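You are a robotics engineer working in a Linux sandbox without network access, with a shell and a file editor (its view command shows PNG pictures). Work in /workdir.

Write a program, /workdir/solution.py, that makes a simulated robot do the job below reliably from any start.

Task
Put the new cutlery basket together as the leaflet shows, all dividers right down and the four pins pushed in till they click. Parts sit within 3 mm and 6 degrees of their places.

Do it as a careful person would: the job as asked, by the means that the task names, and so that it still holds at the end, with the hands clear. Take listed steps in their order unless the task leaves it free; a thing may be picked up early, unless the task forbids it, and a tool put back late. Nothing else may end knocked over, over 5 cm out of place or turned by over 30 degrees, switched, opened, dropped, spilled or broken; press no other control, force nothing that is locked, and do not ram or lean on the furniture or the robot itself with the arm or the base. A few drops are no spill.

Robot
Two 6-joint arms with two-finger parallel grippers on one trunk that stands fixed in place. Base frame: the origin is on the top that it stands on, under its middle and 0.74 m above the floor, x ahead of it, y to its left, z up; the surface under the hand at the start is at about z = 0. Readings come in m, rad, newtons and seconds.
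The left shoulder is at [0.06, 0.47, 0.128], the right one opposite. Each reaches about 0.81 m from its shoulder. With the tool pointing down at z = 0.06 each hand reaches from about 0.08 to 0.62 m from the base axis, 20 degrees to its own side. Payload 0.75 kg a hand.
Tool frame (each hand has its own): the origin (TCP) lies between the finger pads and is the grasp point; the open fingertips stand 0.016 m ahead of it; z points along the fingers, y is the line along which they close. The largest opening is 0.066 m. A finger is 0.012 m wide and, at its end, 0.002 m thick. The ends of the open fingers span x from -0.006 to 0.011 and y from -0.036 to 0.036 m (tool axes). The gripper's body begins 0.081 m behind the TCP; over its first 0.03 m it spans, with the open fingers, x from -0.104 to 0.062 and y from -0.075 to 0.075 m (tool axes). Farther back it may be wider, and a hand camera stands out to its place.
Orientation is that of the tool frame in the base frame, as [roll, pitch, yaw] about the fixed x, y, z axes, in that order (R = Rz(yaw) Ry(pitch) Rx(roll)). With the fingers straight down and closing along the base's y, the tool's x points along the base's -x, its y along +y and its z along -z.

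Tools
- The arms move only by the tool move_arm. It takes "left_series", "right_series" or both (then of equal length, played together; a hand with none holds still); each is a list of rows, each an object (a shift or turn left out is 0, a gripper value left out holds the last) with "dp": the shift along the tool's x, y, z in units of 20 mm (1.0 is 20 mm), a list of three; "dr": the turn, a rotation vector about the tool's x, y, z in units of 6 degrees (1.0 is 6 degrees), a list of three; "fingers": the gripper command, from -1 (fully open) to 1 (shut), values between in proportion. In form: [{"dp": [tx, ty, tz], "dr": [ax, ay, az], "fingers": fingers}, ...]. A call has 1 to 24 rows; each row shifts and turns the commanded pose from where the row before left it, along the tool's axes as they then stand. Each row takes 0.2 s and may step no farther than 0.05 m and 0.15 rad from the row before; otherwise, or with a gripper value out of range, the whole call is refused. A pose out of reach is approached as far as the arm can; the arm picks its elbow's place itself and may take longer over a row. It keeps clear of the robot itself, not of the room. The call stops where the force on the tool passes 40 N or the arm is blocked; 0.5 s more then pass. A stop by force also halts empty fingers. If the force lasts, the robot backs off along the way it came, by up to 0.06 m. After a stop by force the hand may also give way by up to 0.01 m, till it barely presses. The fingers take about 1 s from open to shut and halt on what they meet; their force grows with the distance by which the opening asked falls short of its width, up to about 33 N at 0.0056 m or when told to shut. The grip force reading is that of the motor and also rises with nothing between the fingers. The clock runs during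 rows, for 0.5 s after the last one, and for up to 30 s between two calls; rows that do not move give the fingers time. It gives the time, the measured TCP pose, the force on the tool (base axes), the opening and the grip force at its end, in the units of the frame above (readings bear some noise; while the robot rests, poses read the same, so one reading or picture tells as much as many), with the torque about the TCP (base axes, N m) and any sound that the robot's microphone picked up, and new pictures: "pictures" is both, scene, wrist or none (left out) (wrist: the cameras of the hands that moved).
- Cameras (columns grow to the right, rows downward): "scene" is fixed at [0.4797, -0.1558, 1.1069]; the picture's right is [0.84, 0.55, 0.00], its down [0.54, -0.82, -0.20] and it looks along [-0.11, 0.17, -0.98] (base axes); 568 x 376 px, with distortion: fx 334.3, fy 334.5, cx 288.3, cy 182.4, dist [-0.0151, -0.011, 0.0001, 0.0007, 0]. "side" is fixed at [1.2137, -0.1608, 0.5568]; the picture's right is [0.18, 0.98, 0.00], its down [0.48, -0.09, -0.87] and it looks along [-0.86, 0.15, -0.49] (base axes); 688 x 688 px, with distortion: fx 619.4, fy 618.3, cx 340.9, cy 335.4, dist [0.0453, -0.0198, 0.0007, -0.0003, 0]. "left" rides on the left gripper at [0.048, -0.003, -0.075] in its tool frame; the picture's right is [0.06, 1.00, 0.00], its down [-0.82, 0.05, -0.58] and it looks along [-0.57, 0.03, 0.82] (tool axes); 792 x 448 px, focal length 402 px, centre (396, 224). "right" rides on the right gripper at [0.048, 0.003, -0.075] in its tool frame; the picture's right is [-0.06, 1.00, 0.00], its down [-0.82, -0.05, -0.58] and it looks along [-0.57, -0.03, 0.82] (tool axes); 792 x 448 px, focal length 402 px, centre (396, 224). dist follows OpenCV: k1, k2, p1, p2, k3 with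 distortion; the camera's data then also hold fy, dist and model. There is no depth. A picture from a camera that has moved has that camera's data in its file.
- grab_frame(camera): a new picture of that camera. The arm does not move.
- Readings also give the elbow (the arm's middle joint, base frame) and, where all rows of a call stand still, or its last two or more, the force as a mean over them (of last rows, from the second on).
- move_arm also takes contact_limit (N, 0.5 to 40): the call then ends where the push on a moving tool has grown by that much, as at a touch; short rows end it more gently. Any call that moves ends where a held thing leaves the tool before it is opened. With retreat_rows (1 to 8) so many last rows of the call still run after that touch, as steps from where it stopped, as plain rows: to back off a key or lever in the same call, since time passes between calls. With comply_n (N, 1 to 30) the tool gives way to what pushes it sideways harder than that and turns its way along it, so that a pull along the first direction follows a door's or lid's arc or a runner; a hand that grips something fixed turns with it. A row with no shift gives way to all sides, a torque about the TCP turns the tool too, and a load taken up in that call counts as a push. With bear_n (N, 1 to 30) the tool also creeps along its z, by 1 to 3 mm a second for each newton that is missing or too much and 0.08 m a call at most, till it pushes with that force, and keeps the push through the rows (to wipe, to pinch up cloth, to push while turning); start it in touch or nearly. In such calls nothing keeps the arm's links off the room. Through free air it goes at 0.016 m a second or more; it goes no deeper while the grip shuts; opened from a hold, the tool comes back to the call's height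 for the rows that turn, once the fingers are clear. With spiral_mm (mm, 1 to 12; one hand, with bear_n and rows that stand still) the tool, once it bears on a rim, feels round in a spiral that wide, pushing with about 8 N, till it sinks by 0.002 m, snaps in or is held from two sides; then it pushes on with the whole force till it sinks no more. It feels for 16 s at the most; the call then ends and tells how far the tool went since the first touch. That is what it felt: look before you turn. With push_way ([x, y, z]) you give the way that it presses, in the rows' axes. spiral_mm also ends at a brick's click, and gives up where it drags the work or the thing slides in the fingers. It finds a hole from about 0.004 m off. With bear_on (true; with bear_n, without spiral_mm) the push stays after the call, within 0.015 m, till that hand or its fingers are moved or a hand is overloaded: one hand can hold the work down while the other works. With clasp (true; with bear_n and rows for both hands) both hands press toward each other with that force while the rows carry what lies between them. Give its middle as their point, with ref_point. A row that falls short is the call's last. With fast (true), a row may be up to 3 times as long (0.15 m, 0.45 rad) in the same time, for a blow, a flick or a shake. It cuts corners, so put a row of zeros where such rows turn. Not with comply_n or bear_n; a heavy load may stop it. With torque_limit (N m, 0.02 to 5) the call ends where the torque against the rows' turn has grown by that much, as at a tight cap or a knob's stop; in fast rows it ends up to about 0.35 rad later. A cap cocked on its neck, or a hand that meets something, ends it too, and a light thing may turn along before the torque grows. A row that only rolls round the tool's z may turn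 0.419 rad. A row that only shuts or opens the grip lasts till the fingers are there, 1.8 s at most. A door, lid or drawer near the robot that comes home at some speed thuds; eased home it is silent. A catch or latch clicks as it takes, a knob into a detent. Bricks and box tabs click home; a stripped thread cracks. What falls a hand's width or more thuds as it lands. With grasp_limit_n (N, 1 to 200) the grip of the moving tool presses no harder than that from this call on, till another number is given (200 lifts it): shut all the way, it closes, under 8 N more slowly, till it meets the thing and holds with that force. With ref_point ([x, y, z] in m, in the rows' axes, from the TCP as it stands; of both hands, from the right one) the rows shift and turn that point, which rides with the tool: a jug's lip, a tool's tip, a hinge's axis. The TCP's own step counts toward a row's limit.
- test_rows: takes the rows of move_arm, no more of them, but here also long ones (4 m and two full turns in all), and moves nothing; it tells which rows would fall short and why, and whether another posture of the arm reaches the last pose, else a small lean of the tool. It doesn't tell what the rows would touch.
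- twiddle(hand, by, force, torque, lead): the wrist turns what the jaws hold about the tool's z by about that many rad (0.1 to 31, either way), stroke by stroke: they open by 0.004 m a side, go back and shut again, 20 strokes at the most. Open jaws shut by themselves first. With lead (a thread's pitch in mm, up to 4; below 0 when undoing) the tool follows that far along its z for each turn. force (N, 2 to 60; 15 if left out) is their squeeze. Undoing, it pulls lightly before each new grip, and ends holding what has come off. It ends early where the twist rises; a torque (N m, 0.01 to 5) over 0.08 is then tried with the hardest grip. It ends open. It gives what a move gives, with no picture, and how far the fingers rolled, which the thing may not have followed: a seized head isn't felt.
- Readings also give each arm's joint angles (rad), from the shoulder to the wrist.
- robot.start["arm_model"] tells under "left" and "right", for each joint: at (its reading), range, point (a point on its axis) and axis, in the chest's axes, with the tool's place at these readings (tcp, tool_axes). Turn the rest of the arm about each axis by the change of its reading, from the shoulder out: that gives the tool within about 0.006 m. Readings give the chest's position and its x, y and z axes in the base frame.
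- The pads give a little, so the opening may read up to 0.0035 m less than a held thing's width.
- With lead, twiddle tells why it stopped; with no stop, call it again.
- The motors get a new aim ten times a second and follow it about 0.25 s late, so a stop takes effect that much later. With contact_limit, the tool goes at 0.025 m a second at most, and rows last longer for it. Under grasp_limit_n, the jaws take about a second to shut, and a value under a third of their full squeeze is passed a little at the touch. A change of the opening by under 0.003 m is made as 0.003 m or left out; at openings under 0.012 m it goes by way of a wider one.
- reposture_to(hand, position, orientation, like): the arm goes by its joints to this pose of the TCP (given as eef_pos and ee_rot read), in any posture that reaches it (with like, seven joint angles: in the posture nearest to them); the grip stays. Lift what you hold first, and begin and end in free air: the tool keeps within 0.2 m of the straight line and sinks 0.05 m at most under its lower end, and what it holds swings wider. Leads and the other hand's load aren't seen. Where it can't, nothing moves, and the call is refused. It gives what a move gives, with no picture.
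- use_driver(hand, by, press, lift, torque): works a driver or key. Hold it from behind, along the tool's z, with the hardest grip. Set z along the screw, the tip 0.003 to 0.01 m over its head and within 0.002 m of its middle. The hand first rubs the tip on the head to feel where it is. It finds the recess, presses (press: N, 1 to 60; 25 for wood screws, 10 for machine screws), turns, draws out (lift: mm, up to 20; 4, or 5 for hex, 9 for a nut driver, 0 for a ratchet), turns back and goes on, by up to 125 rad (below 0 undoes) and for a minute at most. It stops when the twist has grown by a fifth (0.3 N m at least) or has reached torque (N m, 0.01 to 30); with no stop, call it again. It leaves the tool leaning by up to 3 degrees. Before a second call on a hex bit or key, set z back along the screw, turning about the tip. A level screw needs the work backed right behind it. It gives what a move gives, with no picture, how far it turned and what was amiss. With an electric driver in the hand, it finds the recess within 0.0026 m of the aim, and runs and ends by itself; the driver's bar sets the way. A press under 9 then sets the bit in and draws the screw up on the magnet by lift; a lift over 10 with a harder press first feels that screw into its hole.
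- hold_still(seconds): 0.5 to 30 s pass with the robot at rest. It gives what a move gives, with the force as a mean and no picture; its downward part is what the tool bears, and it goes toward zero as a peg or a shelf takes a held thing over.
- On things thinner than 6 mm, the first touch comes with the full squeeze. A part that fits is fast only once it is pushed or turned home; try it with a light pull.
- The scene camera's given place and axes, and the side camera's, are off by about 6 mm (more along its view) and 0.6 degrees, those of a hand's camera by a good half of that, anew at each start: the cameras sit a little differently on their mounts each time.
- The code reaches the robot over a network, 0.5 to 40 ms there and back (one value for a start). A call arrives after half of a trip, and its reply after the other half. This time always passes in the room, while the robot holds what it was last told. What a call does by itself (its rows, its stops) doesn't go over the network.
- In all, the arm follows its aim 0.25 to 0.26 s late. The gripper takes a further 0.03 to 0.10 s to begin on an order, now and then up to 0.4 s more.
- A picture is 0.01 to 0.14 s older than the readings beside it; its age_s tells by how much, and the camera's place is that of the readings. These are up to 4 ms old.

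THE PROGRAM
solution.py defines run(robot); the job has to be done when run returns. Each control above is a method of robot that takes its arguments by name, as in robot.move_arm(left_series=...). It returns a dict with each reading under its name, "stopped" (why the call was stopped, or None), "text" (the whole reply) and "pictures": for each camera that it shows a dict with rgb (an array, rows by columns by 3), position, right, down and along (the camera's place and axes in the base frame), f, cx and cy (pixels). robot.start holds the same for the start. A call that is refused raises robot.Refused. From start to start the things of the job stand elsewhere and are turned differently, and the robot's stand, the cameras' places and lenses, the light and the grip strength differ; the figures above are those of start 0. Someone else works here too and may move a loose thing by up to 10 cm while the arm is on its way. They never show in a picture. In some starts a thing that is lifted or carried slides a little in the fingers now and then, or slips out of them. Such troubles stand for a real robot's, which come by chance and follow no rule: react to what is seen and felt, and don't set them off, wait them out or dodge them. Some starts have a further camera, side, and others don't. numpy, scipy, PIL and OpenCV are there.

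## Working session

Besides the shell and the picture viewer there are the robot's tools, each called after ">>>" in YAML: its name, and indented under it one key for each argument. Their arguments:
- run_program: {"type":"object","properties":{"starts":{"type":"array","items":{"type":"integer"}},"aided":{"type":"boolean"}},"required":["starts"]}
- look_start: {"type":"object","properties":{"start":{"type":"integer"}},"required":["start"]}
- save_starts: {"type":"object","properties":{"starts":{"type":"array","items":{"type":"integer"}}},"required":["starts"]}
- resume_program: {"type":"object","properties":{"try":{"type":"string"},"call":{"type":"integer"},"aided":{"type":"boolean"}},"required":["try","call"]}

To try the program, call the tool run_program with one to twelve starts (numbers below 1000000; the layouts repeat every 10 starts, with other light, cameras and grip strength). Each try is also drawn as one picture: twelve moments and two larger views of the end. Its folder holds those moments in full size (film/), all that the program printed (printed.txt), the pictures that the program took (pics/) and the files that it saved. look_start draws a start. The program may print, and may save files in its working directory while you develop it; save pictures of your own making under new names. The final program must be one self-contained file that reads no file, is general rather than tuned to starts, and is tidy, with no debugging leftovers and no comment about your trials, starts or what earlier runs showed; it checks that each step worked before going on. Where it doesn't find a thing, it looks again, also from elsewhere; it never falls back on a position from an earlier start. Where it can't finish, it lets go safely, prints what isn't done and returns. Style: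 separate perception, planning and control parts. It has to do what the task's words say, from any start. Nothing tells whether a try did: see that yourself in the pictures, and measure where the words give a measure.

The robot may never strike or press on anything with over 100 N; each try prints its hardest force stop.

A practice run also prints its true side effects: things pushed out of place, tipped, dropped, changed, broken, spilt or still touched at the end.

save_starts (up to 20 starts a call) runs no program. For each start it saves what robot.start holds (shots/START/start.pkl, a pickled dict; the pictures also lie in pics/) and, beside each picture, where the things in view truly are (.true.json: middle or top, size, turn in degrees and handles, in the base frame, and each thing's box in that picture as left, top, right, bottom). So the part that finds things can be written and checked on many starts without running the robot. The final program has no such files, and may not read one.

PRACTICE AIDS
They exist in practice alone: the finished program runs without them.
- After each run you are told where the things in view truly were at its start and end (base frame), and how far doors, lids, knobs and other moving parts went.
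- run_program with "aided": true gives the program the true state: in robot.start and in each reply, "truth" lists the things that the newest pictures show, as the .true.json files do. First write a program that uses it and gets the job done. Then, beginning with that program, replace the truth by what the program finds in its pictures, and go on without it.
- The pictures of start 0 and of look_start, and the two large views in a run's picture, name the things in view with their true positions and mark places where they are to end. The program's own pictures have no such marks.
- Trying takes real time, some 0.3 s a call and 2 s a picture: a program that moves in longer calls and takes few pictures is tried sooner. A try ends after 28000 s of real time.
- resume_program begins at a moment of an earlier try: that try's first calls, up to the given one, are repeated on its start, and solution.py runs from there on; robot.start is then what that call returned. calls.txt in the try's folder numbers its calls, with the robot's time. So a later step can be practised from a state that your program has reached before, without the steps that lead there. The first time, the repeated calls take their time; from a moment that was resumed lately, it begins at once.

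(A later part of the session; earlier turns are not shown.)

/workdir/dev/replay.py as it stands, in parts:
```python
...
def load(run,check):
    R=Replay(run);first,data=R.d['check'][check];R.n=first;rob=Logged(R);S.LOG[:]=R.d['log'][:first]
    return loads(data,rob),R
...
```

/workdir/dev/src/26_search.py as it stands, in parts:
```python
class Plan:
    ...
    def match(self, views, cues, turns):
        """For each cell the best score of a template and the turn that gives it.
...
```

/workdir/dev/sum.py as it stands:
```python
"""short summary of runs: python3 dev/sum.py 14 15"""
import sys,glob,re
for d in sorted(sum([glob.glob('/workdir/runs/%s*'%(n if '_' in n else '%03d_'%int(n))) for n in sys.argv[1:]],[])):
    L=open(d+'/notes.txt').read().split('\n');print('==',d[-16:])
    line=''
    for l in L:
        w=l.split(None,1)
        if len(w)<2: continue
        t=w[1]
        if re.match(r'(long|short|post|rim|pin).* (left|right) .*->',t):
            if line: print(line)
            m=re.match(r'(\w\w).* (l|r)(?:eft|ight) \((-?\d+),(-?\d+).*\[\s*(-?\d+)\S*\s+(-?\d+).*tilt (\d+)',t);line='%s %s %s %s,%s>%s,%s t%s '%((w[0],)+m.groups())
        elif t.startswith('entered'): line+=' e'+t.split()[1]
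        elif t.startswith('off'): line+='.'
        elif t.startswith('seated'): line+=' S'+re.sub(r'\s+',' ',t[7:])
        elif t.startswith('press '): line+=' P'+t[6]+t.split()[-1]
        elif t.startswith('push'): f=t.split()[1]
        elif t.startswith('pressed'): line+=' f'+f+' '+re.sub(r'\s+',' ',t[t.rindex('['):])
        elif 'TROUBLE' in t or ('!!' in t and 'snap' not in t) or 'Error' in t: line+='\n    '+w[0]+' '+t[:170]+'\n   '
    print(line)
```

>>> run_program:
  starts: [144,145,146,147,148,149,150,151,152,153,154,155]

```text
start 144: the program ran to its end; ended at 886 s after 650 calls; force stops 0; side effects: none; picture: runs/035_start144/film.png
truly, at the start (base frame, m): long divider middle [0.506, -0.159, 0.037], turned -135.0 degrees; long divider middle [0.535, -0.189, 0.037], turned -135.0 degrees; long divider middle [0.565, -0.219, 0.037], turned -135.0 degrees; short divider middle [0.595, -0.248, 0.037], turned -135.0 degrees; short divider middle [0.624, -0.278, 0.037], turned -135.0 degrees; short divider middle [0.654, -0.308, 0.037], turned -135.0 degrees; basket rim middle [0.161, 0.186, 0.022], turned -135.0 degrees; corner post middle [0.37, 0.187, 0.037], turned 105.0 degrees; corner post middle [0.154, 0.126, 0.037], turned 135.0 degrees; corner post middle [0.167, 0.246, 0.037], turned 135.0 degrees; corner post middle [0.1, 0.179, 0.037], turned 135.0 degrees; locking pin middle [0.53, 0.007, 0.056], turned 135.0 degrees; locking pin middle [0.488, 0.049, 0.056], turned 135.0 degrees; locking pin middle [0.445, 0.092, 0.056], turned 135.0 degrees; locking pin middle [0.403, 0.134, 0.056], turned 135.0 degrees; basket bottom middle [0.35, -0.046, 0.042], turned 135.0 degrees
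truly, at the end (base frame, m): long divider middle [0.387, -0.01, 0.042], turned -45.0 degrees; long divider middle [0.35, -0.046, 0.042], turned -45.0 degrees; long divider middle [0.314, -0.082, 0.042], turned -45.0 degrees; short divider middle [0.304, 0.002, 0.042], turned -135.0 degrees; short divider middle [0.35, -0.045, 0.042], turned -135.0 degrees; short divider middle [0.398, -0.093, 0.042], turned -135.0 degrees; basket rim middle [0.35, -0.046, 0.116], turned -45.0 degrees; corner post middle [0.18, -0.025, 0.087], turned 75.0 degrees; corner post middle [0.37, -0.216, 0.087], turned -28.0 degrees; corner post middle [0.52, -0.068, 0.087], turned -58.0 degrees; corner post middle [0.329, 0.124, 0.087], turned 165.0 degrees; locking pin middle [0.33, 0.124, 0.094], turned 148.0 degrees; locking pin middle [0.371, -0.216, 0.094], turned 142.0 degrees; locking pin middle [0.52, -0.068, 0.094], turned 133.0 degrees; locking pin middle [0.181, -0.024, 0.094], turned 165.0 degrees; cutlery basket leaflet middle [0.223, -0.283, 0.133], turned 131.0 degrees
The basket is put together; all four pins clicked.

start 145: the program ran to its end; ended at 1018 s after 819 calls; force stops 0; side effects: none; picture: runs/035_start145/film.png
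truly, at the start (base frame, m): long divider middle [0.506, -0.159, 0.037], turned -135.0 degrees; long divider middle [0.535, -0.189, 0.037], turned -135.0 degrees; long divider middle [0.565, -0.219, 0.037], turned -135.0 degrees; short divider middle [0.595, -0.248, 0.037], turned -135.0 degrees; short divider middle [0.624, -0.278, 0.037], turned -135.0 degrees; short divider middle [0.654, -0.308, 0.037], turned -135.0 degrees; basket rim middle [0.161, 0.186, 0.022], turned -135.0 degrees; corner post middle [0.221, 0.193, 0.037], turned 135.0 degrees; corner post middle [0.154, 0.126, 0.037], turned 135.0 degrees; corner post middle [0.167, 0.246, 0.037], turned 135.0 degrees; corner post middle [0.1, 0.179, 0.037], turned 135.0 degrees; locking pin middle [0.53, 0.007, 0.056], turned 135.0 degrees; locking pin middle [0.488, 0.049, 0.056], turned 135.0 degrees; locking pin middle [0.445, 0.092, 0.056], turned 135.0 degrees; locking pin middle [0.403, 0.134, 0.056], turned 135.0 degrees; basket bottom middle [0.35, -0.046, 0.042], turned 135.0 degrees
truly, at the end (base frame, m): long divider middle [0.349, -0.046, 0.042], turned -45.0 degrees; long divider middle [0.386, -0.01, 0.042], turned -45.0 degrees; long divider middle [0.313, -0.082, 0.042], turned -45.0 degrees; short divider middle [0.302, 0.002, 0.042], turned -135.0 degrees; short divider middle [0.397, -0.093, 0.042], turned -135.0 degrees; short divider middle [0.35, -0.046, 0.042], turned -135.0 degrees; basket rim middle [0.349, -0.046, 0.116], turned -45.0 degrees; corner post middle [0.179, -0.025, 0.087], turned 121.0 degrees; corner post middle [0.37, -0.216, 0.087], turned -14.0 degrees; corner post middle [0.328, 0.123, 0.087], turned 151.0 degrees; corner post middle [0.519, -0.067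, 0.087], turned -43.0 degrees; locking pin middle [0.328, 0.124, 0.094], turned 152.0 degrees; locking pin middle [0.371, -0.216, 0.094], turned 119.0 degrees; locking pin middle [0.519, -0.067, 0.094], turned 135.0 degrees; locking pin middle [0.18, -0.025, 0.094], turned 164.0 degrees; cutlery basket leaflet middle [0.217, -0.274, 0.133], turned 135.0 degrees
Trouble: a post does not go in.
The basket is put together; all four pins clicked.

start 146: the program ran to its end; ended at 1155 s after 850 calls; force stops 0; side effects: none; picture: runs/035_start146/film.png
truly, at the start (base frame, m): long divider middle [0.506, -0.159, 0.037], turned -135.0 degrees; long divider middle [0.535, -0.189, 0.037], turned -135.0 degrees; long divider middle [0.565, -0.219, 0.037], turned -135.0 degrees; short divider middle [0.595, -0.248, 0.037], turned -135.0 degrees; short divider middle [0.624, -0.278, 0.037], turned -135.0 degrees; short divider middle [0.654, -0.308, 0.037], turned -135.0 degrees; basket rim middle [0.161, 0.186, 0.022], turned -135.0 degrees; corner post middle [0.221, 0.193, 0.037], turned 135.0 degrees; corner post middle [0.373, 0.194, 0.037], turned 21.0 degrees; corner post middle [0.167, 0.246, 0.037], turned 135.0 degrees; corner post middle [0.1, 0.179, 0.037], turned 135.0 degrees; locking pin middle [0.53, 0.007, 0.056], turned 135.0 degrees; locking pin middle [0.488, 0.049, 0.056], turned 135.0 degrees; locking pin middle [0.445, 0.092, 0.056], turned 135.0 degrees; locking pin middle [0.403, 0.134, 0.056], turned 135.0 degrees; basket bottom middle [0.35, -0.046, 0.042], turned 135.0 degrees
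truly, at the end (base frame, m): long divider middle [0.387, -0.01, 0.042], turned -45.0 degrees; long divider middle [0.351, -0.046, 0.042], turned -45.0 degrees; long divider middle [0.314, -0.082, 0.042], turned -45.0 degrees; short divider middle [0.304, 0.002, 0.042], turned -135.0 degrees; short divider middle [0.351, -0.046, 0.042], turned -135.0 degrees; short divider middle [0.398, -0.093, 0.042], turned -135.0 degrees; basket rim middle [0.35, -0.046, 0.116], turned -45.0 degrees; corner post middle [0.52, -0.068, 0.087], turned 10.0 degrees; corner post middle [0.181, -0.025, 0.087], turned -9.0 degrees; corner post middle [0.33, 0.124, 0.087], turned 147.0 degrees; corner post middle [0.371, -0.216, 0.087], turned -48.0 degrees; locking pin middle [0.329, 0.124, 0.094], turned 134.0 degrees; locking pin middle [0.371, -0.216, 0.095], turned 136.0 degrees; locking pin middle [0.181, -0.024, 0.094], turned 149.0 degrees; locking pin middle [0.52, -0.068, 0.094], turned -118.0 degrees; cutlery basket leaflet middle [0.186, -0.263, 0.133], turned 136.0 degrees
The basket is put together; all four pins clicked.

start 147: the simulator could not run this start; take another

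start 148: the program ran to its end; ended at 1143 s after 840 calls; force stops 0; side effects: none; picture: runs/035_start148/film.png
truly, at the start (base frame, m): long divider middle [0.506, -0.159, 0.037], turned -135.0 degrees; long divider middle [0.535, -0.189, 0.037], turned -135.0 degrees; long divider middle [0.565, -0.219, 0.037], turned -135.0 degrees; short divider middle [0.595, -0.248, 0.037], turned -135.0 degrees; short divider middle [0.624, -0.278, 0.037], turned -135.0 degrees; short divider middle [0.654, -0.308, 0.037], turned -135.0 degrees; basket rim middle [0.161, 0.186, 0.022], turned -135.0 degrees; corner post middle [0.376, 0.169, 0.037], turned 102.0 degrees; corner post middle [0.154, 0.126, 0.037], turned 135.0 degrees; corner post middle [0.167, 0.246, 0.037], turned 135.0 degrees; corner post middle [0.1, 0.179, 0.037], turned 135.0 degrees; locking pin middle [0.53, 0.007, 0.056], turned 135.0 degrees; locking pin middle [0.488, 0.049, 0.056], turned 135.0 degrees; locking pin middle [0.445, 0.092, 0.056], turned 135.0 degrees; locking pin middle [0.403, 0.134, 0.056], turned 135.0 degrees; basket bottom middle [0.35, -0.046, 0.042], turned 135.0 degrees
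truly, at the end (base frame, m): long divider middle [0.387, -0.01, 0.042], turned -45.0 degrees; long divider middle [0.35, -0.047, 0.042], turned -45.0 degrees; long divider middle [0.314, -0.083, 0.042], turned -45.0 degrees; short divider middle [0.397, -0.093, 0.042], turned -135.0 degrees; short divider middle [0.303, 0.001, 0.042], turned -135.0 degrees; short divider middle [0.35, -0.046, 0.042], turned -135.0 degrees; basket rim middle [0.35, -0.047, 0.116], turned -45.0 degrees; corner post middle [0.329, 0.123, 0.087], turned 119.0 degrees; corner post middle [0.371, -0.217, 0.087], turned -29.0 degrees; corner post middle [0.52, -0.068, 0.087], turned -57.0 degrees; corner post middle [0.18, -0.025, 0.087], turned 137.0 degrees; locking pin middle [0.329, 0.123, 0.094], turned 120.0 degrees; locking pin middle [0.371, -0.216, 0.094], turned 112.0 degrees; locking pin middle [0.18, -0.025, 0.094], turned 137.0 degrees; locking pin middle [0.52, -0.068, 0.094], turned -148.0 degrees; cutlery basket leaflet middle [0.21, -0.288, 0.133], turned 142.0 degrees
The basket is put together; all four pins clicked.

start 149: the program ran to its end; ended at 1169 s after 811 calls; force stops 0; side effects: none; picture: runs/035_start149/film.png
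truly, at the start (base frame, m): long divider middle [0.506, -0.159, 0.037], turned -135.0 degrees; long divider middle [0.535, -0.189, 0.037], turned -135.0 degrees; long divider middle [0.565, -0.218, 0.037], turned -135.0 degrees; short divider middle [0.595, -0.248, 0.037], turned -135.0 degrees; short divider middle [0.624, -0.278, 0.037], turned -135.0 degrees; short divider middle [0.654, -0.308, 0.037], turned -135.0 degrees; basket rim middle [0.161, 0.186, 0.022], turned -135.0 degrees; corner post middle [0.373, 0.192, 0.037], turned 166.0 degrees; corner post middle [0.154, 0.126, 0.037], turned 135.0 degrees; corner post middle [0.167, 0.246, 0.037], turned 135.0 degrees; corner post middle [0.1, 0.179, 0.037], turned 135.0 degrees; locking pin middle [0.53, 0.007, 0.056], turned 135.0 degrees; locking pin middle [0.488, 0.049, 0.056], turned 135.0 degrees; locking pin middle [0.445, 0.092, 0.056], turned 135.0 degrees; locking pin middle [0.403, 0.134, 0.056], turned 135.0 degrees; basket bottom middle [0.35, -0.046, 0.042], turned 135.0 degrees
truly, at the end (base frame, m): long divider middle [0.387, -0.009, 0.042], turned -45.0 degrees; long divider middle [0.35, -0.045, 0.042], turned -45.0 degrees; long divider middle [0.314, -0.081, 0.042], turned -45.0 degrees; short divider middle [0.397, -0.092, 0.042], turned -135.0 degrees; short divider middle [0.303, 0.001, 0.042], turned -135.0 degrees; short divider middle [0.35, -0.045, 0.042], turned -135.0 degrees; basket rim middle [0.35, -0.046, 0.116], turned -45.0 degrees; corner post middle [0.181, -0.024, 0.087], turned 135.0 degrees; corner post middle [0.52, -0.067, 0.087], turned 105.0 degrees; corner post middle [0.329, 0.125, 0.087], turned 151.0 degrees; corner post middle [0.371, -0.215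, 0.087], turned -146.0 degrees; locking pin middle [0.329, 0.124, 0.094], turned 135.0 degrees; locking pin middle [0.18, -0.024, 0.094], turned 119.0 degrees; locking pin middle [0.52, -0.067, 0.094], turned -113.0 degrees; locking pin middle [0.371, -0.215, 0.094], turned -171.0 degrees; cutlery basket leaflet middle [0.145, -0.251, 0.133], turned 134.0 degrees
Trouble: the right arm was stopped: stopped in row 6 (right hand): the held thing left the tool; the commanded pose is now the measured one.
The basket is put together; all four pins clicked.

start 150: the program ran to its end; ended at 1147 s after 808 calls; force stops 0; side effects: none; picture: runs/035_start150/film.png
truly, at the start (base frame, m): long divider middle [0.506, -0.159, 0.037], turned -135.0 degrees; long divider middle [0.535, -0.189, 0.037], turned -135.0 degrees; long divider middle [0.565, -0.219, 0.037], turned -135.0 degrees; short divider middle [0.595, -0.248, 0.037], turned -135.0 degrees; short divider middle [0.624, -0.278, 0.037], turned -135.0 degrees; short divider middle [0.654, -0.308, 0.037], turned -135.0 degrees; basket rim middle [0.161, 0.186, 0.022], turned -135.0 degrees; corner post middle [0.221, 0.193, 0.037], turned 135.0 degrees; corner post middle [0.154, 0.126, 0.037], turned 135.0 degrees; corner post middle [0.167, 0.246, 0.037], turned 135.0 degrees; corner post middle [0.1, 0.179, 0.037], turned 135.0 degrees; locking pin middle [0.53, 0.007, 0.056], turned 135.0 degrees; locking pin middle [0.488, 0.049, 0.056], turned 135.0 degrees; locking pin middle [0.445, 0.092, 0.056], turned 135.0 degrees; locking pin middle [0.403, 0.134, 0.056], turned 135.0 degrees; basket bottom middle [0.35, -0.046, 0.042], turned 135.0 degrees
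truly, at the end (base frame, m): long divider middle [0.386, -0.01, 0.042], turned -45.0 degrees; long divider middle [0.35, -0.046, 0.042], turned -45.0 degrees; long divider middle [0.313, -0.083, 0.042], turned -45.0 degrees; short divider middle [0.303, 0.001, 0.042], turned -135.0 degrees; short divider middle [0.35, -0.046, 0.042], turned -135.0 degrees; short divider middle [0.398, -0.093, 0.042], turned -135.0 degrees; basket rim middle [0.35, -0.047, 0.116], turned -45.0 degrees; corner post middle [0.18, -0.025, 0.087], turned 117.0 degrees; corner post middle [0.52, -0.068, 0.087], turned 102.0 degrees; corner post middle [0.329, 0.123, 0.087], turned 152.0 degrees; corner post middle [0.371, -0.217, 0.087], turned -45.0 degrees; locking pin middle [0.329, 0.123, 0.094], turned 136.0 degrees; locking pin middle [0.18, -0.025, 0.094], turned 116.0 degrees; locking pin middle [0.52, -0.068, 0.094], turned -154.0 degrees; locking pin middle [0.371, -0.216, 0.094], turned -137.0 degrees; cutlery basket leaflet middle [0.171, -0.28, 0.133], turned 150.0 degrees
The basket is put together; all four pins clicked.

start 151: the program ran to its end; ended at 1149 s after 721 calls; force stops 0; side effects: none; picture: runs/035_start151/film.png
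truly, at the start (base frame, m): long divider middle [0.506, -0.159, 0.037], turned -135.0 degrees; long divider middle [0.535, -0.189, 0.037], turned -135.0 degrees; long divider middle [0.565, -0.219, 0.037], turned -135.0 degrees; short divider middle [0.595, -0.248, 0.037], turned -135.0 degrees; short divider middle [0.624, -0.278, 0.037], turned -135.0 degrees; short divider middle [0.654, -0.308, 0.037], turned -135.0 degrees; basket rim middle [0.161, 0.186, 0.022], turned -135.0 degrees; corner post middle [0.221, 0.193, 0.037], turned 135.0 degrees; corner post middle [0.154, 0.126, 0.037], turned 135.0 degrees; corner post middle [0.167, 0.246, 0.037], turned 135.0 degrees; corner post middle [0.1, 0.179, 0.037], turned 135.0 degrees; locking pin middle [0.53, 0.007, 0.056], turned 135.0 degrees; locking pin middle [0.488, 0.049, 0.056], turned 135.0 degrees; locking pin middle [0.445, 0.092, 0.056], turned 135.0 degrees; locking pin middle [0.403, 0.134, 0.056], turned 135.0 degrees; basket bottom middle [0.35, -0.046, 0.042], turned 135.0 degrees
truly, at the end (base frame, m): long divider middle [0.386, -0.01, 0.042], turned -45.0 degrees; long divider middle [0.349, -0.046, 0.042], turned -45.0 degrees; long divider middle [0.313, -0.082, 0.042], turned -45.0 degrees; short divider middle [0.302, 0.001, 0.042], turned -135.0 degrees; short divider middle [0.35, -0.046, 0.042], turned -135.0 degrees; short divider middle [0.397, -0.094, 0.042], turned -135.0 degrees; basket rim middle [0.35, -0.046, 0.116], turned -45.0 degrees; corner post middle [0.519, -0.067, 0.087], turned -1.0 degrees; corner post middle [0.37, -0.216, 0.087], turned -133.0 degrees; corner post middle [0.329, 0.124, 0.087], turned 138.0 degrees; corner post middle [0.18, -0.025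, 0.087], turned 149.0 degrees; locking pin middle [0.328, 0.124, 0.094], turned 131.0 degrees; locking pin middle [0.18, -0.025, 0.094], turned 121.0 degrees; locking pin middle [0.519, -0.067, 0.094], turned -151.0 degrees; locking pin middle [0.37, -0.216, 0.094], turned -179.0 degrees; cutlery basket leaflet middle [0.143, -0.266, 0.133], turned 146.0 degrees
Trouble: the right arm was stopped: stopped in row 7 (right hand): the held thing left the tool; the commanded pose is now the measured one.
The basket is put together; all four pins clicked.

start 152: the program ran to its end; ended at 956 s after 680 calls; force stops 0; side effects: none; picture: runs/035_start152/film.png
truly, at the start (base frame, m): long divider middle [0.506, -0.159, 0.037], turned -135.0 degrees; long divider middle [0.535, -0.189, 0.037], turned -135.0 degrees; long divider middle [0.565, -0.219, 0.037], turned -135.0 degrees; short divider middle [0.595, -0.248, 0.037], turned -135.0 degrees; short divider middle [0.624, -0.278, 0.037], turned -135.0 degrees; short divider middle [0.654, -0.308, 0.037], turned -135.0 degrees; basket rim middle [0.161, 0.186, 0.022], turned -135.0 degrees; corner post middle [0.221, 0.193, 0.037], turned 135.0 degrees; corner post middle [0.154, 0.126, 0.037], turned 135.0 degrees; corner post middle [0.167, 0.246, 0.037], turned 135.0 degrees; corner post middle [0.1, 0.179, 0.037], turned 135.0 degrees; locking pin middle [0.53, 0.007, 0.056], turned 135.0 degrees; locking pin middle [0.488, 0.049, 0.056], turned 135.0 degrees; locking pin middle [0.445, 0.092, 0.056], turned 135.0 degrees; locking pin middle [0.403, 0.134, 0.056], turned 135.0 degrees; basket bottom middle [0.35, -0.046, 0.042], turned 135.0 degrees
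truly, at the end (base frame, m): long divider middle [0.386, -0.01, 0.042], turned -45.0 degrees; long divider middle [0.35, -0.046, 0.042], turned -45.0 degrees; long divider middle [0.313, -0.082, 0.042], turned -45.0 degrees; short divider middle [0.303, 0.002, 0.042], turned -135.0 degrees; short divider middle [0.397, -0.093, 0.042], turned -135.0 degrees; short divider middle [0.349, -0.046, 0.042], turned -135.0 degrees; basket rim middle [0.35, -0.046, 0.116], turned -45.0 degrees; corner post middle [0.18, -0.025, 0.087], turned 118.0 degrees; corner post middle [0.371, -0.216, 0.087], turned -145.0 degrees; corner post middle [0.328, 0.123, 0.087], turned 148.0 degrees; corner post middle [0.519, -0.067, 0.087], turned -45.0 degrees; locking pin middle [0.329, 0.124, 0.094], turned 153.0 degrees; locking pin middle [0.371, -0.216, 0.094], turned 143.0 degrees; locking pin middle [0.519, -0.067, 0.094], turned 133.0 degrees; locking pin middle [0.18, -0.024, 0.094], turned 166.0 degrees; cutlery basket leaflet middle [0.197, -0.266, 0.133], turned 139.0 degrees
The basket is put together; all four pins clicked.

start 153: the program ran to its end; ended at 985 s after 691 calls; force stops 0; side effects: none; picture: runs/035_start153/film.png
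truly, at the start (base frame, m): long divider middle [0.506, -0.159, 0.037], turned -135.0 degrees; long divider middle [0.535, -0.189, 0.037], turned -135.0 degrees; long divider middle [0.565, -0.219, 0.037], turned -135.0 degrees; short divider middle [0.595, -0.248, 0.037], turned -135.0 degrees; short divider middle [0.624, -0.278, 0.037], turned -135.0 degrees; short divider middle [0.654, -0.308, 0.037], turned -135.0 degrees; basket rim middle [0.161, 0.186, 0.022], turned -135.0 degrees; corner post middle [0.221, 0.193, 0.037], turned 135.0 degrees; corner post middle [0.154, 0.126, 0.037], turned 135.0 degrees; corner post middle [0.167, 0.246, 0.037], turned 135.0 degrees; corner post middle [0.409, 0.179, 0.025], turned -119.0 degrees; locking pin middle [0.53, 0.007, 0.056], turned 135.0 degrees; locking pin middle [0.488, 0.049, 0.056], turned 135.0 degrees; locking pin middle [0.445, 0.092, 0.056], turned 135.0 degrees; locking pin middle [0.403, 0.134, 0.056], turned 135.0 degrees; basket bottom middle [0.35, -0.046, 0.042], turned 135.0 degrees
truly, at the end (base frame, m): long divider middle [0.386, -0.01, 0.042], turned -45.0 degrees; long divider middle [0.35, -0.046, 0.042], turned -45.0 degrees; long divider middle [0.314, -0.083, 0.042], turned -45.0 degrees; short divider middle [0.302, 0.0, 0.042], turned -135.0 degrees; short divider middle [0.351, -0.046, 0.042], turned -135.0 degrees; short divider middle [0.397, -0.094, 0.042], turned -135.0 degrees; basket rim middle [0.35, -0.046, 0.116], turned -45.0 degrees; corner post middle [0.52, -0.067, 0.087], turned 0.0 degrees; corner post middle [0.371, -0.216, 0.087], turned -47.0 degrees; corner post middle [0.18, -0.026, 0.087], turned 118.0 degrees; corner post middle [0.328, 0.124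, 0.087], turned -88.0 degrees; locking pin middle [0.328, 0.123, 0.094], turned 151.0 degrees; locking pin middle [0.372, -0.216, 0.094], turned 103.0 degrees; locking pin middle [0.52, -0.067, 0.094], turned 139.0 degrees; locking pin middle [0.18, -0.026, 0.094], turned 167.0 degrees; cutlery basket leaflet middle [0.25, -0.298, 0.133], turned 139.0 degrees
The basket is put together; all four pins clicked.

start 154: the simulator could not run this start; take another

start 155: the program ran to its end; ended at 1084 s after 850 calls; force stops 0; side effects: none; picture: runs/035_start155/film.png
truly, at the start (base frame, m): long divider middle [0.506, -0.159, 0.037], turned -135.0 degrees; long divider middle [0.535, -0.189, 0.037], turned -135.0 degrees; long divider middle [0.565, -0.219, 0.037], turned -135.0 degrees; short divider middle [0.595, -0.248, 0.037], turned -135.0 degrees; short divider middle [0.624, -0.278, 0.037], turned -135.0 degrees; short divider middle [0.654, -0.308, 0.037], turned -135.0 degrees; basket rim middle [0.161, 0.186, 0.022], turned -135.0 degrees; corner post middle [0.221, 0.193, 0.037], turned 135.0 degrees; corner post middle [0.154, 0.126, 0.037], turned 135.0 degrees; corner post middle [0.167, 0.246, 0.037], turned 135.0 degrees; corner post middle [0.1, 0.179, 0.037], turned 135.0 degrees; locking pin middle [0.53, 0.007, 0.056], turned 135.0 degrees; locking pin middle [0.488, 0.049, 0.056], turned 135.0 degrees; locking pin middle [0.445, 0.092, 0.056], turned 135.0 degrees; locking pin middle [0.403, 0.134, 0.056], turned 135.0 degrees; basket bottom middle [0.35, -0.046, 0.042], turned 135.0 degrees
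truly, at the end (base frame, m): long divider middle [0.387, -0.01, 0.042], turned -45.0 degrees; long divider middle [0.351, -0.046, 0.042], turned -45.0 degrees; long divider middle [0.314, -0.083, 0.042], turned -45.0 degrees; short divider middle [0.304, 0.001, 0.042], turned -135.0 degrees; short divider middle [0.35, -0.046, 0.042], turned -135.0 degrees; short divider middle [0.398, -0.093, 0.042], turned -135.0 degrees; basket rim middle [0.35, -0.047, 0.116], turned -45.0 degrees; corner post middle [0.181, -0.025, 0.087], turned 119.0 degrees; corner post middle [0.371, -0.216, 0.087], turned -31.0 degrees; corner post middle [0.329, 0.123, 0.087], turned 151.0 degrees; corner post middle [0.52, -0.068, 0.087], turned -45.0 degrees; locking pin middle [0.329, 0.123, 0.095], turned 151.0 degrees; locking pin middle [0.371, -0.216, 0.094], turned 114.0 degrees; locking pin middle [0.181, -0.025, 0.094], turned 130.0 degrees; locking pin middle [0.52, -0.068, 0.094], turned -155.0 degrees; cutlery basket leaflet middle [0.217, -0.274, 0.133], turned 135.0 degrees
Trouble: a post does not go in.
The basket is put together; all four pins clicked.
```

```bash
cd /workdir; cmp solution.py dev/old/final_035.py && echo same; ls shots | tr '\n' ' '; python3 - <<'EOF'
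import glob,json
for d in sorted(glob.glob('/workdir/shots/*'),key=lambda p:int(p.split('/')[-1])):
    for f in sorted(glob.glob(d+'/**/*.true.json',recursive=True)):
        j=json.load(open(f)); L=j if isinstance(j,list) else j.get('things',j)
        x=[t for t in L if 'leaflet' in str(t)]
        if x: print(d.split('/')[-1],{k:v for k,v in x[0].items() if k in('middle','turn','turned','turn_deg')} or str(x[0])[:150]); break
EOF
ls runs/035_start149 runs/035_start149/film | tr '\n' ' '
```

```text
same
0 1 10 13 14 15 16 18 2 3 4 6 7 8 9 2 {'name': 'cutlery basket leaflet', 'centre': [0.197, -0.266, 0.133], 'size': [0.42, 0.193, 0.265], 'yaw': 139.0, 'tilt': 0, 'foot_top_z': [0.0, 0.265]
runs/035_start149: calls.txt film film.png pics printed.txt solution.py  runs/035_start149/film: 00_0s.png 01_38s.png 02_83s.png 03_122s.png 04_169s.png 05_259s.png 06_395s.png 07_603s.png 08_707s.png 09_832s.png 10_1028s.png 11_1169s.png 
```

View /workdir/runs/035_start150/film.png

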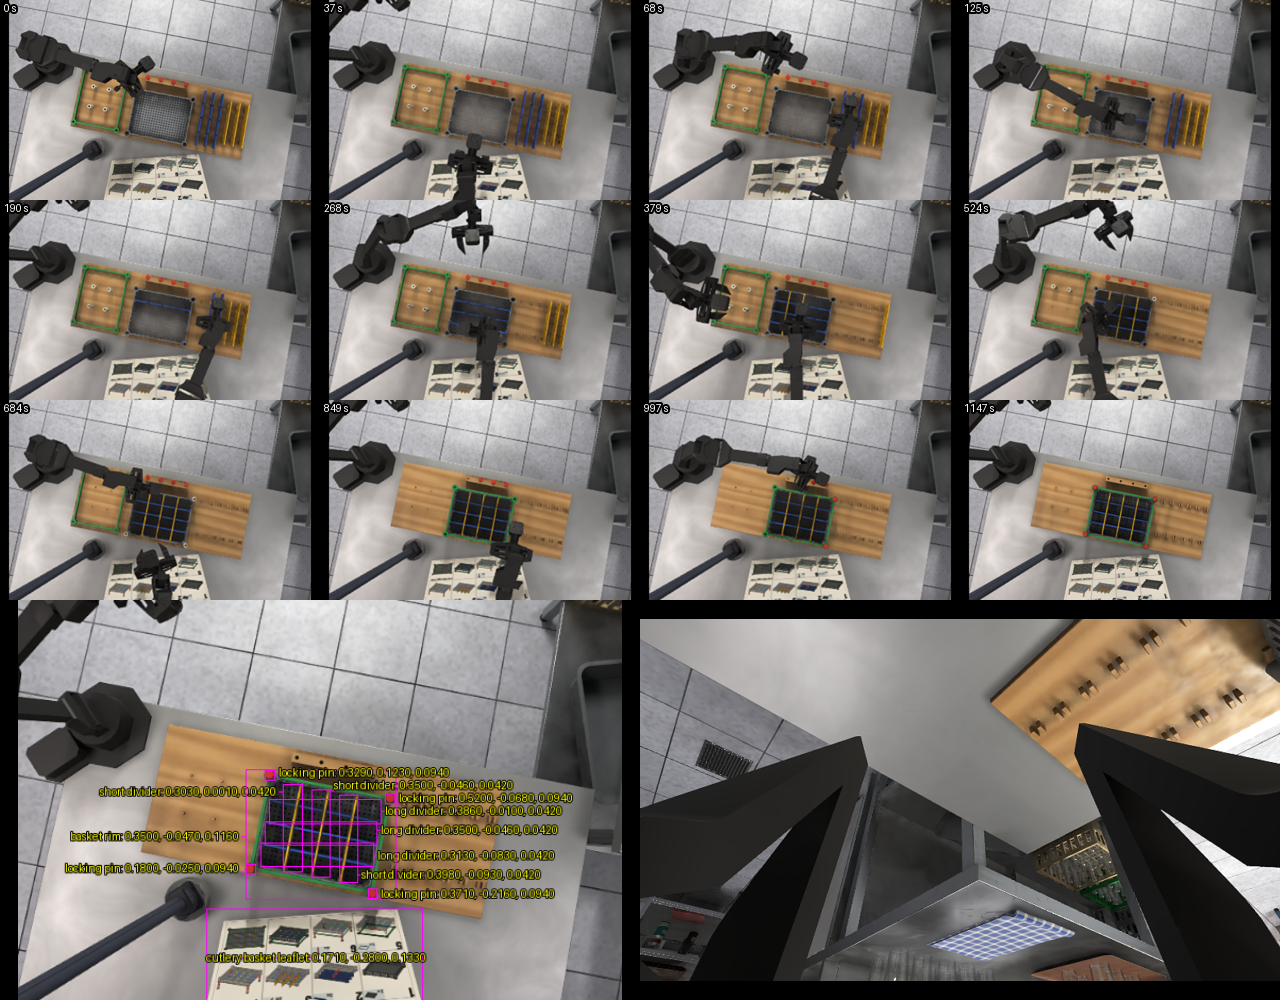

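```bash
cd /workdir && cat dev/replay.py | head -30; python3 - <<'EOF'
import cv2,glob,numpy as np
for d in sorted(glob.glob('runs/035_start*')+glob.glob('runs/031_start133')):
    fs=sorted(glob.glob(d+'/film/*.png'))
    if not fs: continue
    ims=[cv2.imread(f) for f in fs]; g=[cv2.cvtColor(i,cv2.COLOR_BGR2GRAY) for i in ims]
    p=cv2.goodFeaturesToTrack(g[-1],1500,0.02,4); out=[]
    for a in g[:-1]:
        q,st,er=cv2.calcOpticalFlowPyrLK(g[-1],a,p,None,winSize=(15,15)); b,st2,_=cv2.calcOpticalFlowPyrLK(a,g[-1],q,None,winSize=(15,15))
        m=np.linalg.norm(q-p,axis=2)[:,0]; ok=(st[:,0]>0)&(er[:,0]<8)&(np.linalg.norm(b-p,axis=2)[:,0]<0.2)&(m>0.7)&(m<12)
        out.append(int(ok.sum()))
    print(d[5:],g[0].shape,'features displaced vs end:',out,[f.split('_')[-1][:-4] for f in fs][::3])
EOF
```

```text
"""usage: from replay import *; job=replay('006_start3', upto=..., frm=checkpoint)"""
import os;os.environ['REPLAY']='1'
from lib import *
import glob
S=sol_dev
class End(BaseException): pass
class Replay:
    class Refused(Exception): pass
    def __init__(s,run,first=0,upto=10**9):
        s.d=pickle.load(open(f'/workdir/runs/{run}/log.pkl','rb'));s.start=s.d['start'];s.n=first;s.upto=upto
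        files=sorted((f for f in glob.glob(f'/workdir/runs/{run}/pics/*.png') if not os.path.basename(f).startswith('000_')),key=lambda f:(int(os.path.basename(f).split('_')[0]),f))
        idx=[(i,c) for i,(n,k,r) in enumerate(s.d['log']) for c in sorted(r.get('pictures') or {})]
        s.files=dict(zip(idx,files[len(files)-len(idx):]))
    def reply(s,i):
        n,k,r=s.d['log'][i];r=dict(r)
        if r.get('pictures'): r['pictures']={c:dict(p,rgb=cv2.imread(s.files[i,c])[...,::-1].copy()) for c,p in r['pictures'].items()}
        return r
    def __getattr__(s,name):
        def call(**kw):
            if s.n>=min(s.upto,len(s.d['log'])): raise End()
            n,k,r=s.d['log'][s.n]
            if n!=name or k.keys()!=kw.keys(): print('replay diverged at',s.n,n,name);raise End()
            s.n+=1;return s.reply(s.n-1)
        return call
def load(run,check):
    R=Replay(run);first,data=R.d['check'][check];R.n=first;rob=Logged(R);S.LOG[:]=R.d['log'][:first]
    return loads(data,rob),R
def replay(run,upto=10**9,frm=None):
    if frm is None: R=Replay(run);S.LOG[:]=[];job=Job(Logged(R))
    else: job,R=load(run,frm)
031_start133 (400, 640) features displaced vs end: [2, 10, 2, 1, 1, 1, 0, 0, 2, 1, 1] ['0s', '123s', '390s', '833s']
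035_start144 (400, 640) features displaced vs end: [0, 9, 3, 3, 3, 5, 3, 3, 5, 10, 5] ['0s', '96s', '263s', '687s']
035_start145 (400, 640) features displaced vs end: [2, 19, 8, 8, 10, 11, 11, 10, 10, 12, 14] ['0s', '107s', '355s', '748s']
035_start146 (400, 640) features displaced vs end: [0, 11, 9, 9, 8, 9, 8, 8, 12, 14, 13] ['0s', '122s', '397s', '802s']
035_start148 (400, 640) features displaced vs end: [0, 6, 5, 5, 16, 3, 13, 9, 6, 11, 10] ['0s', '128s', '398s', '806s']
035_start149 (400, 640) features displaced vs end: [1, 37, 2, 3, 3, 67, 1, 1, 4, 4, 4] ['0s', '122s', '395s', '832s']
035_start150 (400, 640) features displaced vs end: [0, 13, 2, 2, 13, 1, 2, 3, 8, 19, 10] ['0s', '125s', '379s', '849s']
035_start151 (400, 640) features displaced vs end: [0, 50, 2, 2, 50, 3, 3, 2, 4, 5, 4] ['0s', '120s', '375s', '847s']
035_start152 (400, 640) features displaced vs end: [0, 11, 9, 6, 9, 11, 9, 7, 10, 12, 26] ['0s', '110s', '324s', '735s']
035_start153 (400, 640) features displaced vs end: [0, 14, 3, 3, 7, 3, 6, 4, 3, 5, 4] ['0s', '115s', '308s', '733s']
035_start155 (400, 640) features displaced vs end: [1, 17, 5, 9, 17, 8, 16, 6, 18, 26, 20] ['0s', '127s', '397s', '787s']
```

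```bash
cd /workdir && python3 - <<'EOF'
import cv2,glob,numpy as np
T=[]
for d,k in (('035_start150',0),('035_start149',0),('035_start149',5),('035_start151',1)):
    fs=sorted(glob.glob('runs/'+d+'/film/*.png')); a,b=cv2.imread(fs[k]),cv2.imread(fs[-1])
    ga,gb=(cv2.cvtColor(i,cv2.COLOR_BGR2GRAY) for i in (a,b)); im=np.dstack([gb,gb,ga]).copy()
    cv2.putText(im,'%s frame %d (red) vs end (cyan)'%(d[4:],k),(100,16),0,0.5,(0,255,255),1); T.append(im)
cv2.imwrite('/tmp/m.png',np.vstack([np.hstack(T[:2]),np.hstack(T[2:])]))
EOF
```

```text
(no output)
```

View /tmp/m.png

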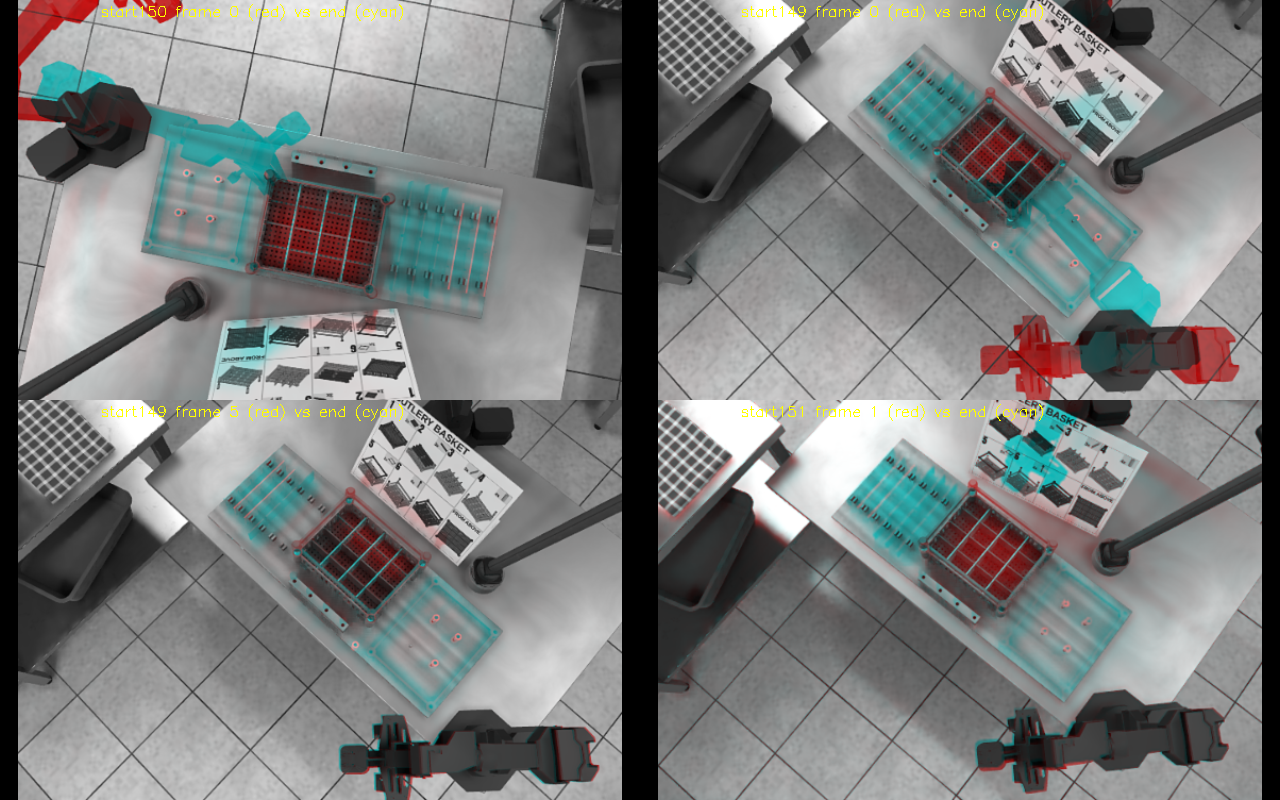

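```bash
cd /workdir && python3 dev/sum.py 20 29 31 2>/dev/null | python3 -c "
import sys,re,collections
out=collections.defaultdict(list)
for l in sys.stdin:
    if l.startswith('=='): r=l.strip()[-3:]; continue
    m=re.match(r'\d+ (po|pi|ri) (\w) \S+>(-?\d+,-?\d+) t(\d+)',l)
    if m and ' e' in l: out[m.group(1),m.group(3),m.group(2)].append((len(re.findall(r' e-?\d',l)),r,m.group(4)))
for k,v in sorted(out.items()): print(k,len(v),'mean attempts %.2f'%(sum(x[0] for x in v)/len(v)),[x for x in v if x[0]>1])
"; python3 - <<'EOF'
import glob,os,re
for s in (145,155):
    L=[l.split() for l in open(f'/workdir/runs/035_start{s}/calls.txt') if l[0].isdigit()]
    print(s,len(L),sorted(os.listdir(f'/workdir/runs/035_start{s}/pics'))[200:204])
EOF
```

```text
('pi', '-135,-105', 'l') 22 mean attempts 1.09 [(2, '111', '60'), (2, '126', '60')]
('pi', '-135,-105', 'r') 6 mean attempts 1.00 []
('pi', '-135,105', 'l') 17 mean attempts 1.35 [(2, '126', '80'), (2, '129', '80'), (3, '131', '79'), (2, '133', '80'), (2, '141', '80')]
('pi', '-135,105', 'r') 11 mean attempts 1.18 [(2, '115', '40'), (2, '135', '40')]
('pi', '135,-105', 'l') 27 mean attempts 1.00 []
('pi', '135,105', 'l') 28 mean attempts 1.04 [(2, '131', '20')]
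('po', '-135,-105', 'l') 20 mean attempts 2.10 [(4, '111', '50'), (4, '122', '50'), (2, '123', '50'), (3, '125', '50'), (5, '129', '50'), (2, '133', '51'), (4, '135', '50'), (2, '136', '50'), (5, '142', '50')]
('po', '-135,-105', 'r') 8 mean attempts 1.38 [(2, '127', '29'), (2, '130', '30'), (2, '131', '40')]
('po', '-135,105', 'l') 1 mean attempts 1.00 []
('po', '-135,105', 'r') 27 mean attempts 1.00 []
('po', '135,-105', 'l') 28 mean attempts 1.18 [(2, '125', '0'), (2, '127', '1'), (2, '131', '1'), (2, '137', '1'), (2, '139', '0')]
('po', '135,105', 'l') 28 mean attempts 1.32 [(3, '113', '1'), (4, '117', '0'), (2, '120', '1'), (2, '126', '0'), (2, '127', '1'), (2, '136', '0')]
('ri', '0,0', 'l') 27 mean attempts 1.00 []
('ri', '0,0', 'r') 1 mean attempts 1.00 []
145 819 ['357_right.json', '357_right.png', '358_left.json', '358_left.png']
155 850 ['364_left.json', '364_left.png', '375_right.json', '375_right.png']
```

```bash
cd /workdir && cmp solution.py runs/035_start155/solution.py && echo "solution.py is the file that ran"; grep -n '#' solution.py | grep -v '# ====' | cut -c1-150; echo; grep -n -i -E "trial|practice|\bruns?\b|debug|truth|pickle|[^_]open\(|import " solution.py | cut -c1-110 | head -30; cat runs/035_start*/printed.txt | cut -c1-60 | sort | uniq -c
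```

```text
solution.py is the file that ran
94:# Models: the parts of the kit and the robot's arms
179:# The basket's own frame lies under its middle, with x along its long sides.
196:# Things to keep clear of. The leaflet leans back from its lower edge, which lies along its x.
282:# Perception: what the cameras show, and a filter that holds where everything is
290:        self.is_checked = False  # the last look found it where it is believed to be
291:        self.is_astray = False  # it has fallen, and may lie anyhow
292:        self.grip = None  # how it is meant to be held, while it is
718:            # All outlines of a part may lie a little too far in or out together.
746:        chosen &= shape.points[:, 2] > -8  # the rest stands in its holder
748:        chosen &= np.abs(shape.points[:, 0]) < shape.half[0] - 7  # the ends stand in the guides
857:    SEEN, SURE = 0.5, 0.7  # the share of its expected features that shows a known part, and a new one
1259:# Planning: grips, routes and viewpoints, all in true joint angles
1372:# Spheres on the upper arm as (along, forward, aside, radius), and on the forearm as (along, aside, radius).
1486:    HANDOVER = 8  # what it costs to pass a divider from hand to hand
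1490:        self.misses = collections.Counter()  # by hand and kind of grip
1734:# Control: soft joints with friction, driven through the rows of move_arm
1938:# The job
1944:    VIEWPOINTS = ((280, 65), (200, 45), (240, 75), (310, 45))  # distance and elevation
2180:    # How far the part may have shifted in the fingers.

6:import collections
7:import contextlib
8:import functools
9:import itertools
11:import cv2
12:import numpy as np
13:from scipy.spatial import cKDTree
14:from scipy.spatial.distance import cdist
15:from scipy.spatial.transform import Rotation
938:        for trial in [frame, frame @ END_FOR_END][:1 + part.may_swing]:
939:            self.belief.reset(part, part.parent, inv(self.belief.pose(part.parent)) @ trial,
1007:                trial = frame @ pose(shift)
1008:                scene = Solids([(part, trial @ at) for part, at in built])
1009:                clues = self.clues(view, basket, trial, scene, np.zeros((6, 6)))
1012:                ranking.append((score, trial))
1118:    trials = []
1122:        trials += Plan(carry(facing, 330 * Y), 440, 8).peaks(views, cues, turns)
1123:    frame = max(trials, key=first)[1]
1254:        trials = [self.search(pose(place, roll * X), pose(turn=-roll * X), sigma, rng) for roll in rolls 
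1255:        return max(trials, key=first)[1]
2292:    def run(self):
2386:            Insertion(self, part, seat).run()
2588:def run(robot):
     10 The basket is put together; all four pins clicked.
      2 Trouble: a post does not go in.
      1 Trouble: the right arm was stopped: stopped in row 6 (right 
      1 Trouble: the right arm was stopped: stopped in row 7 (right 
```

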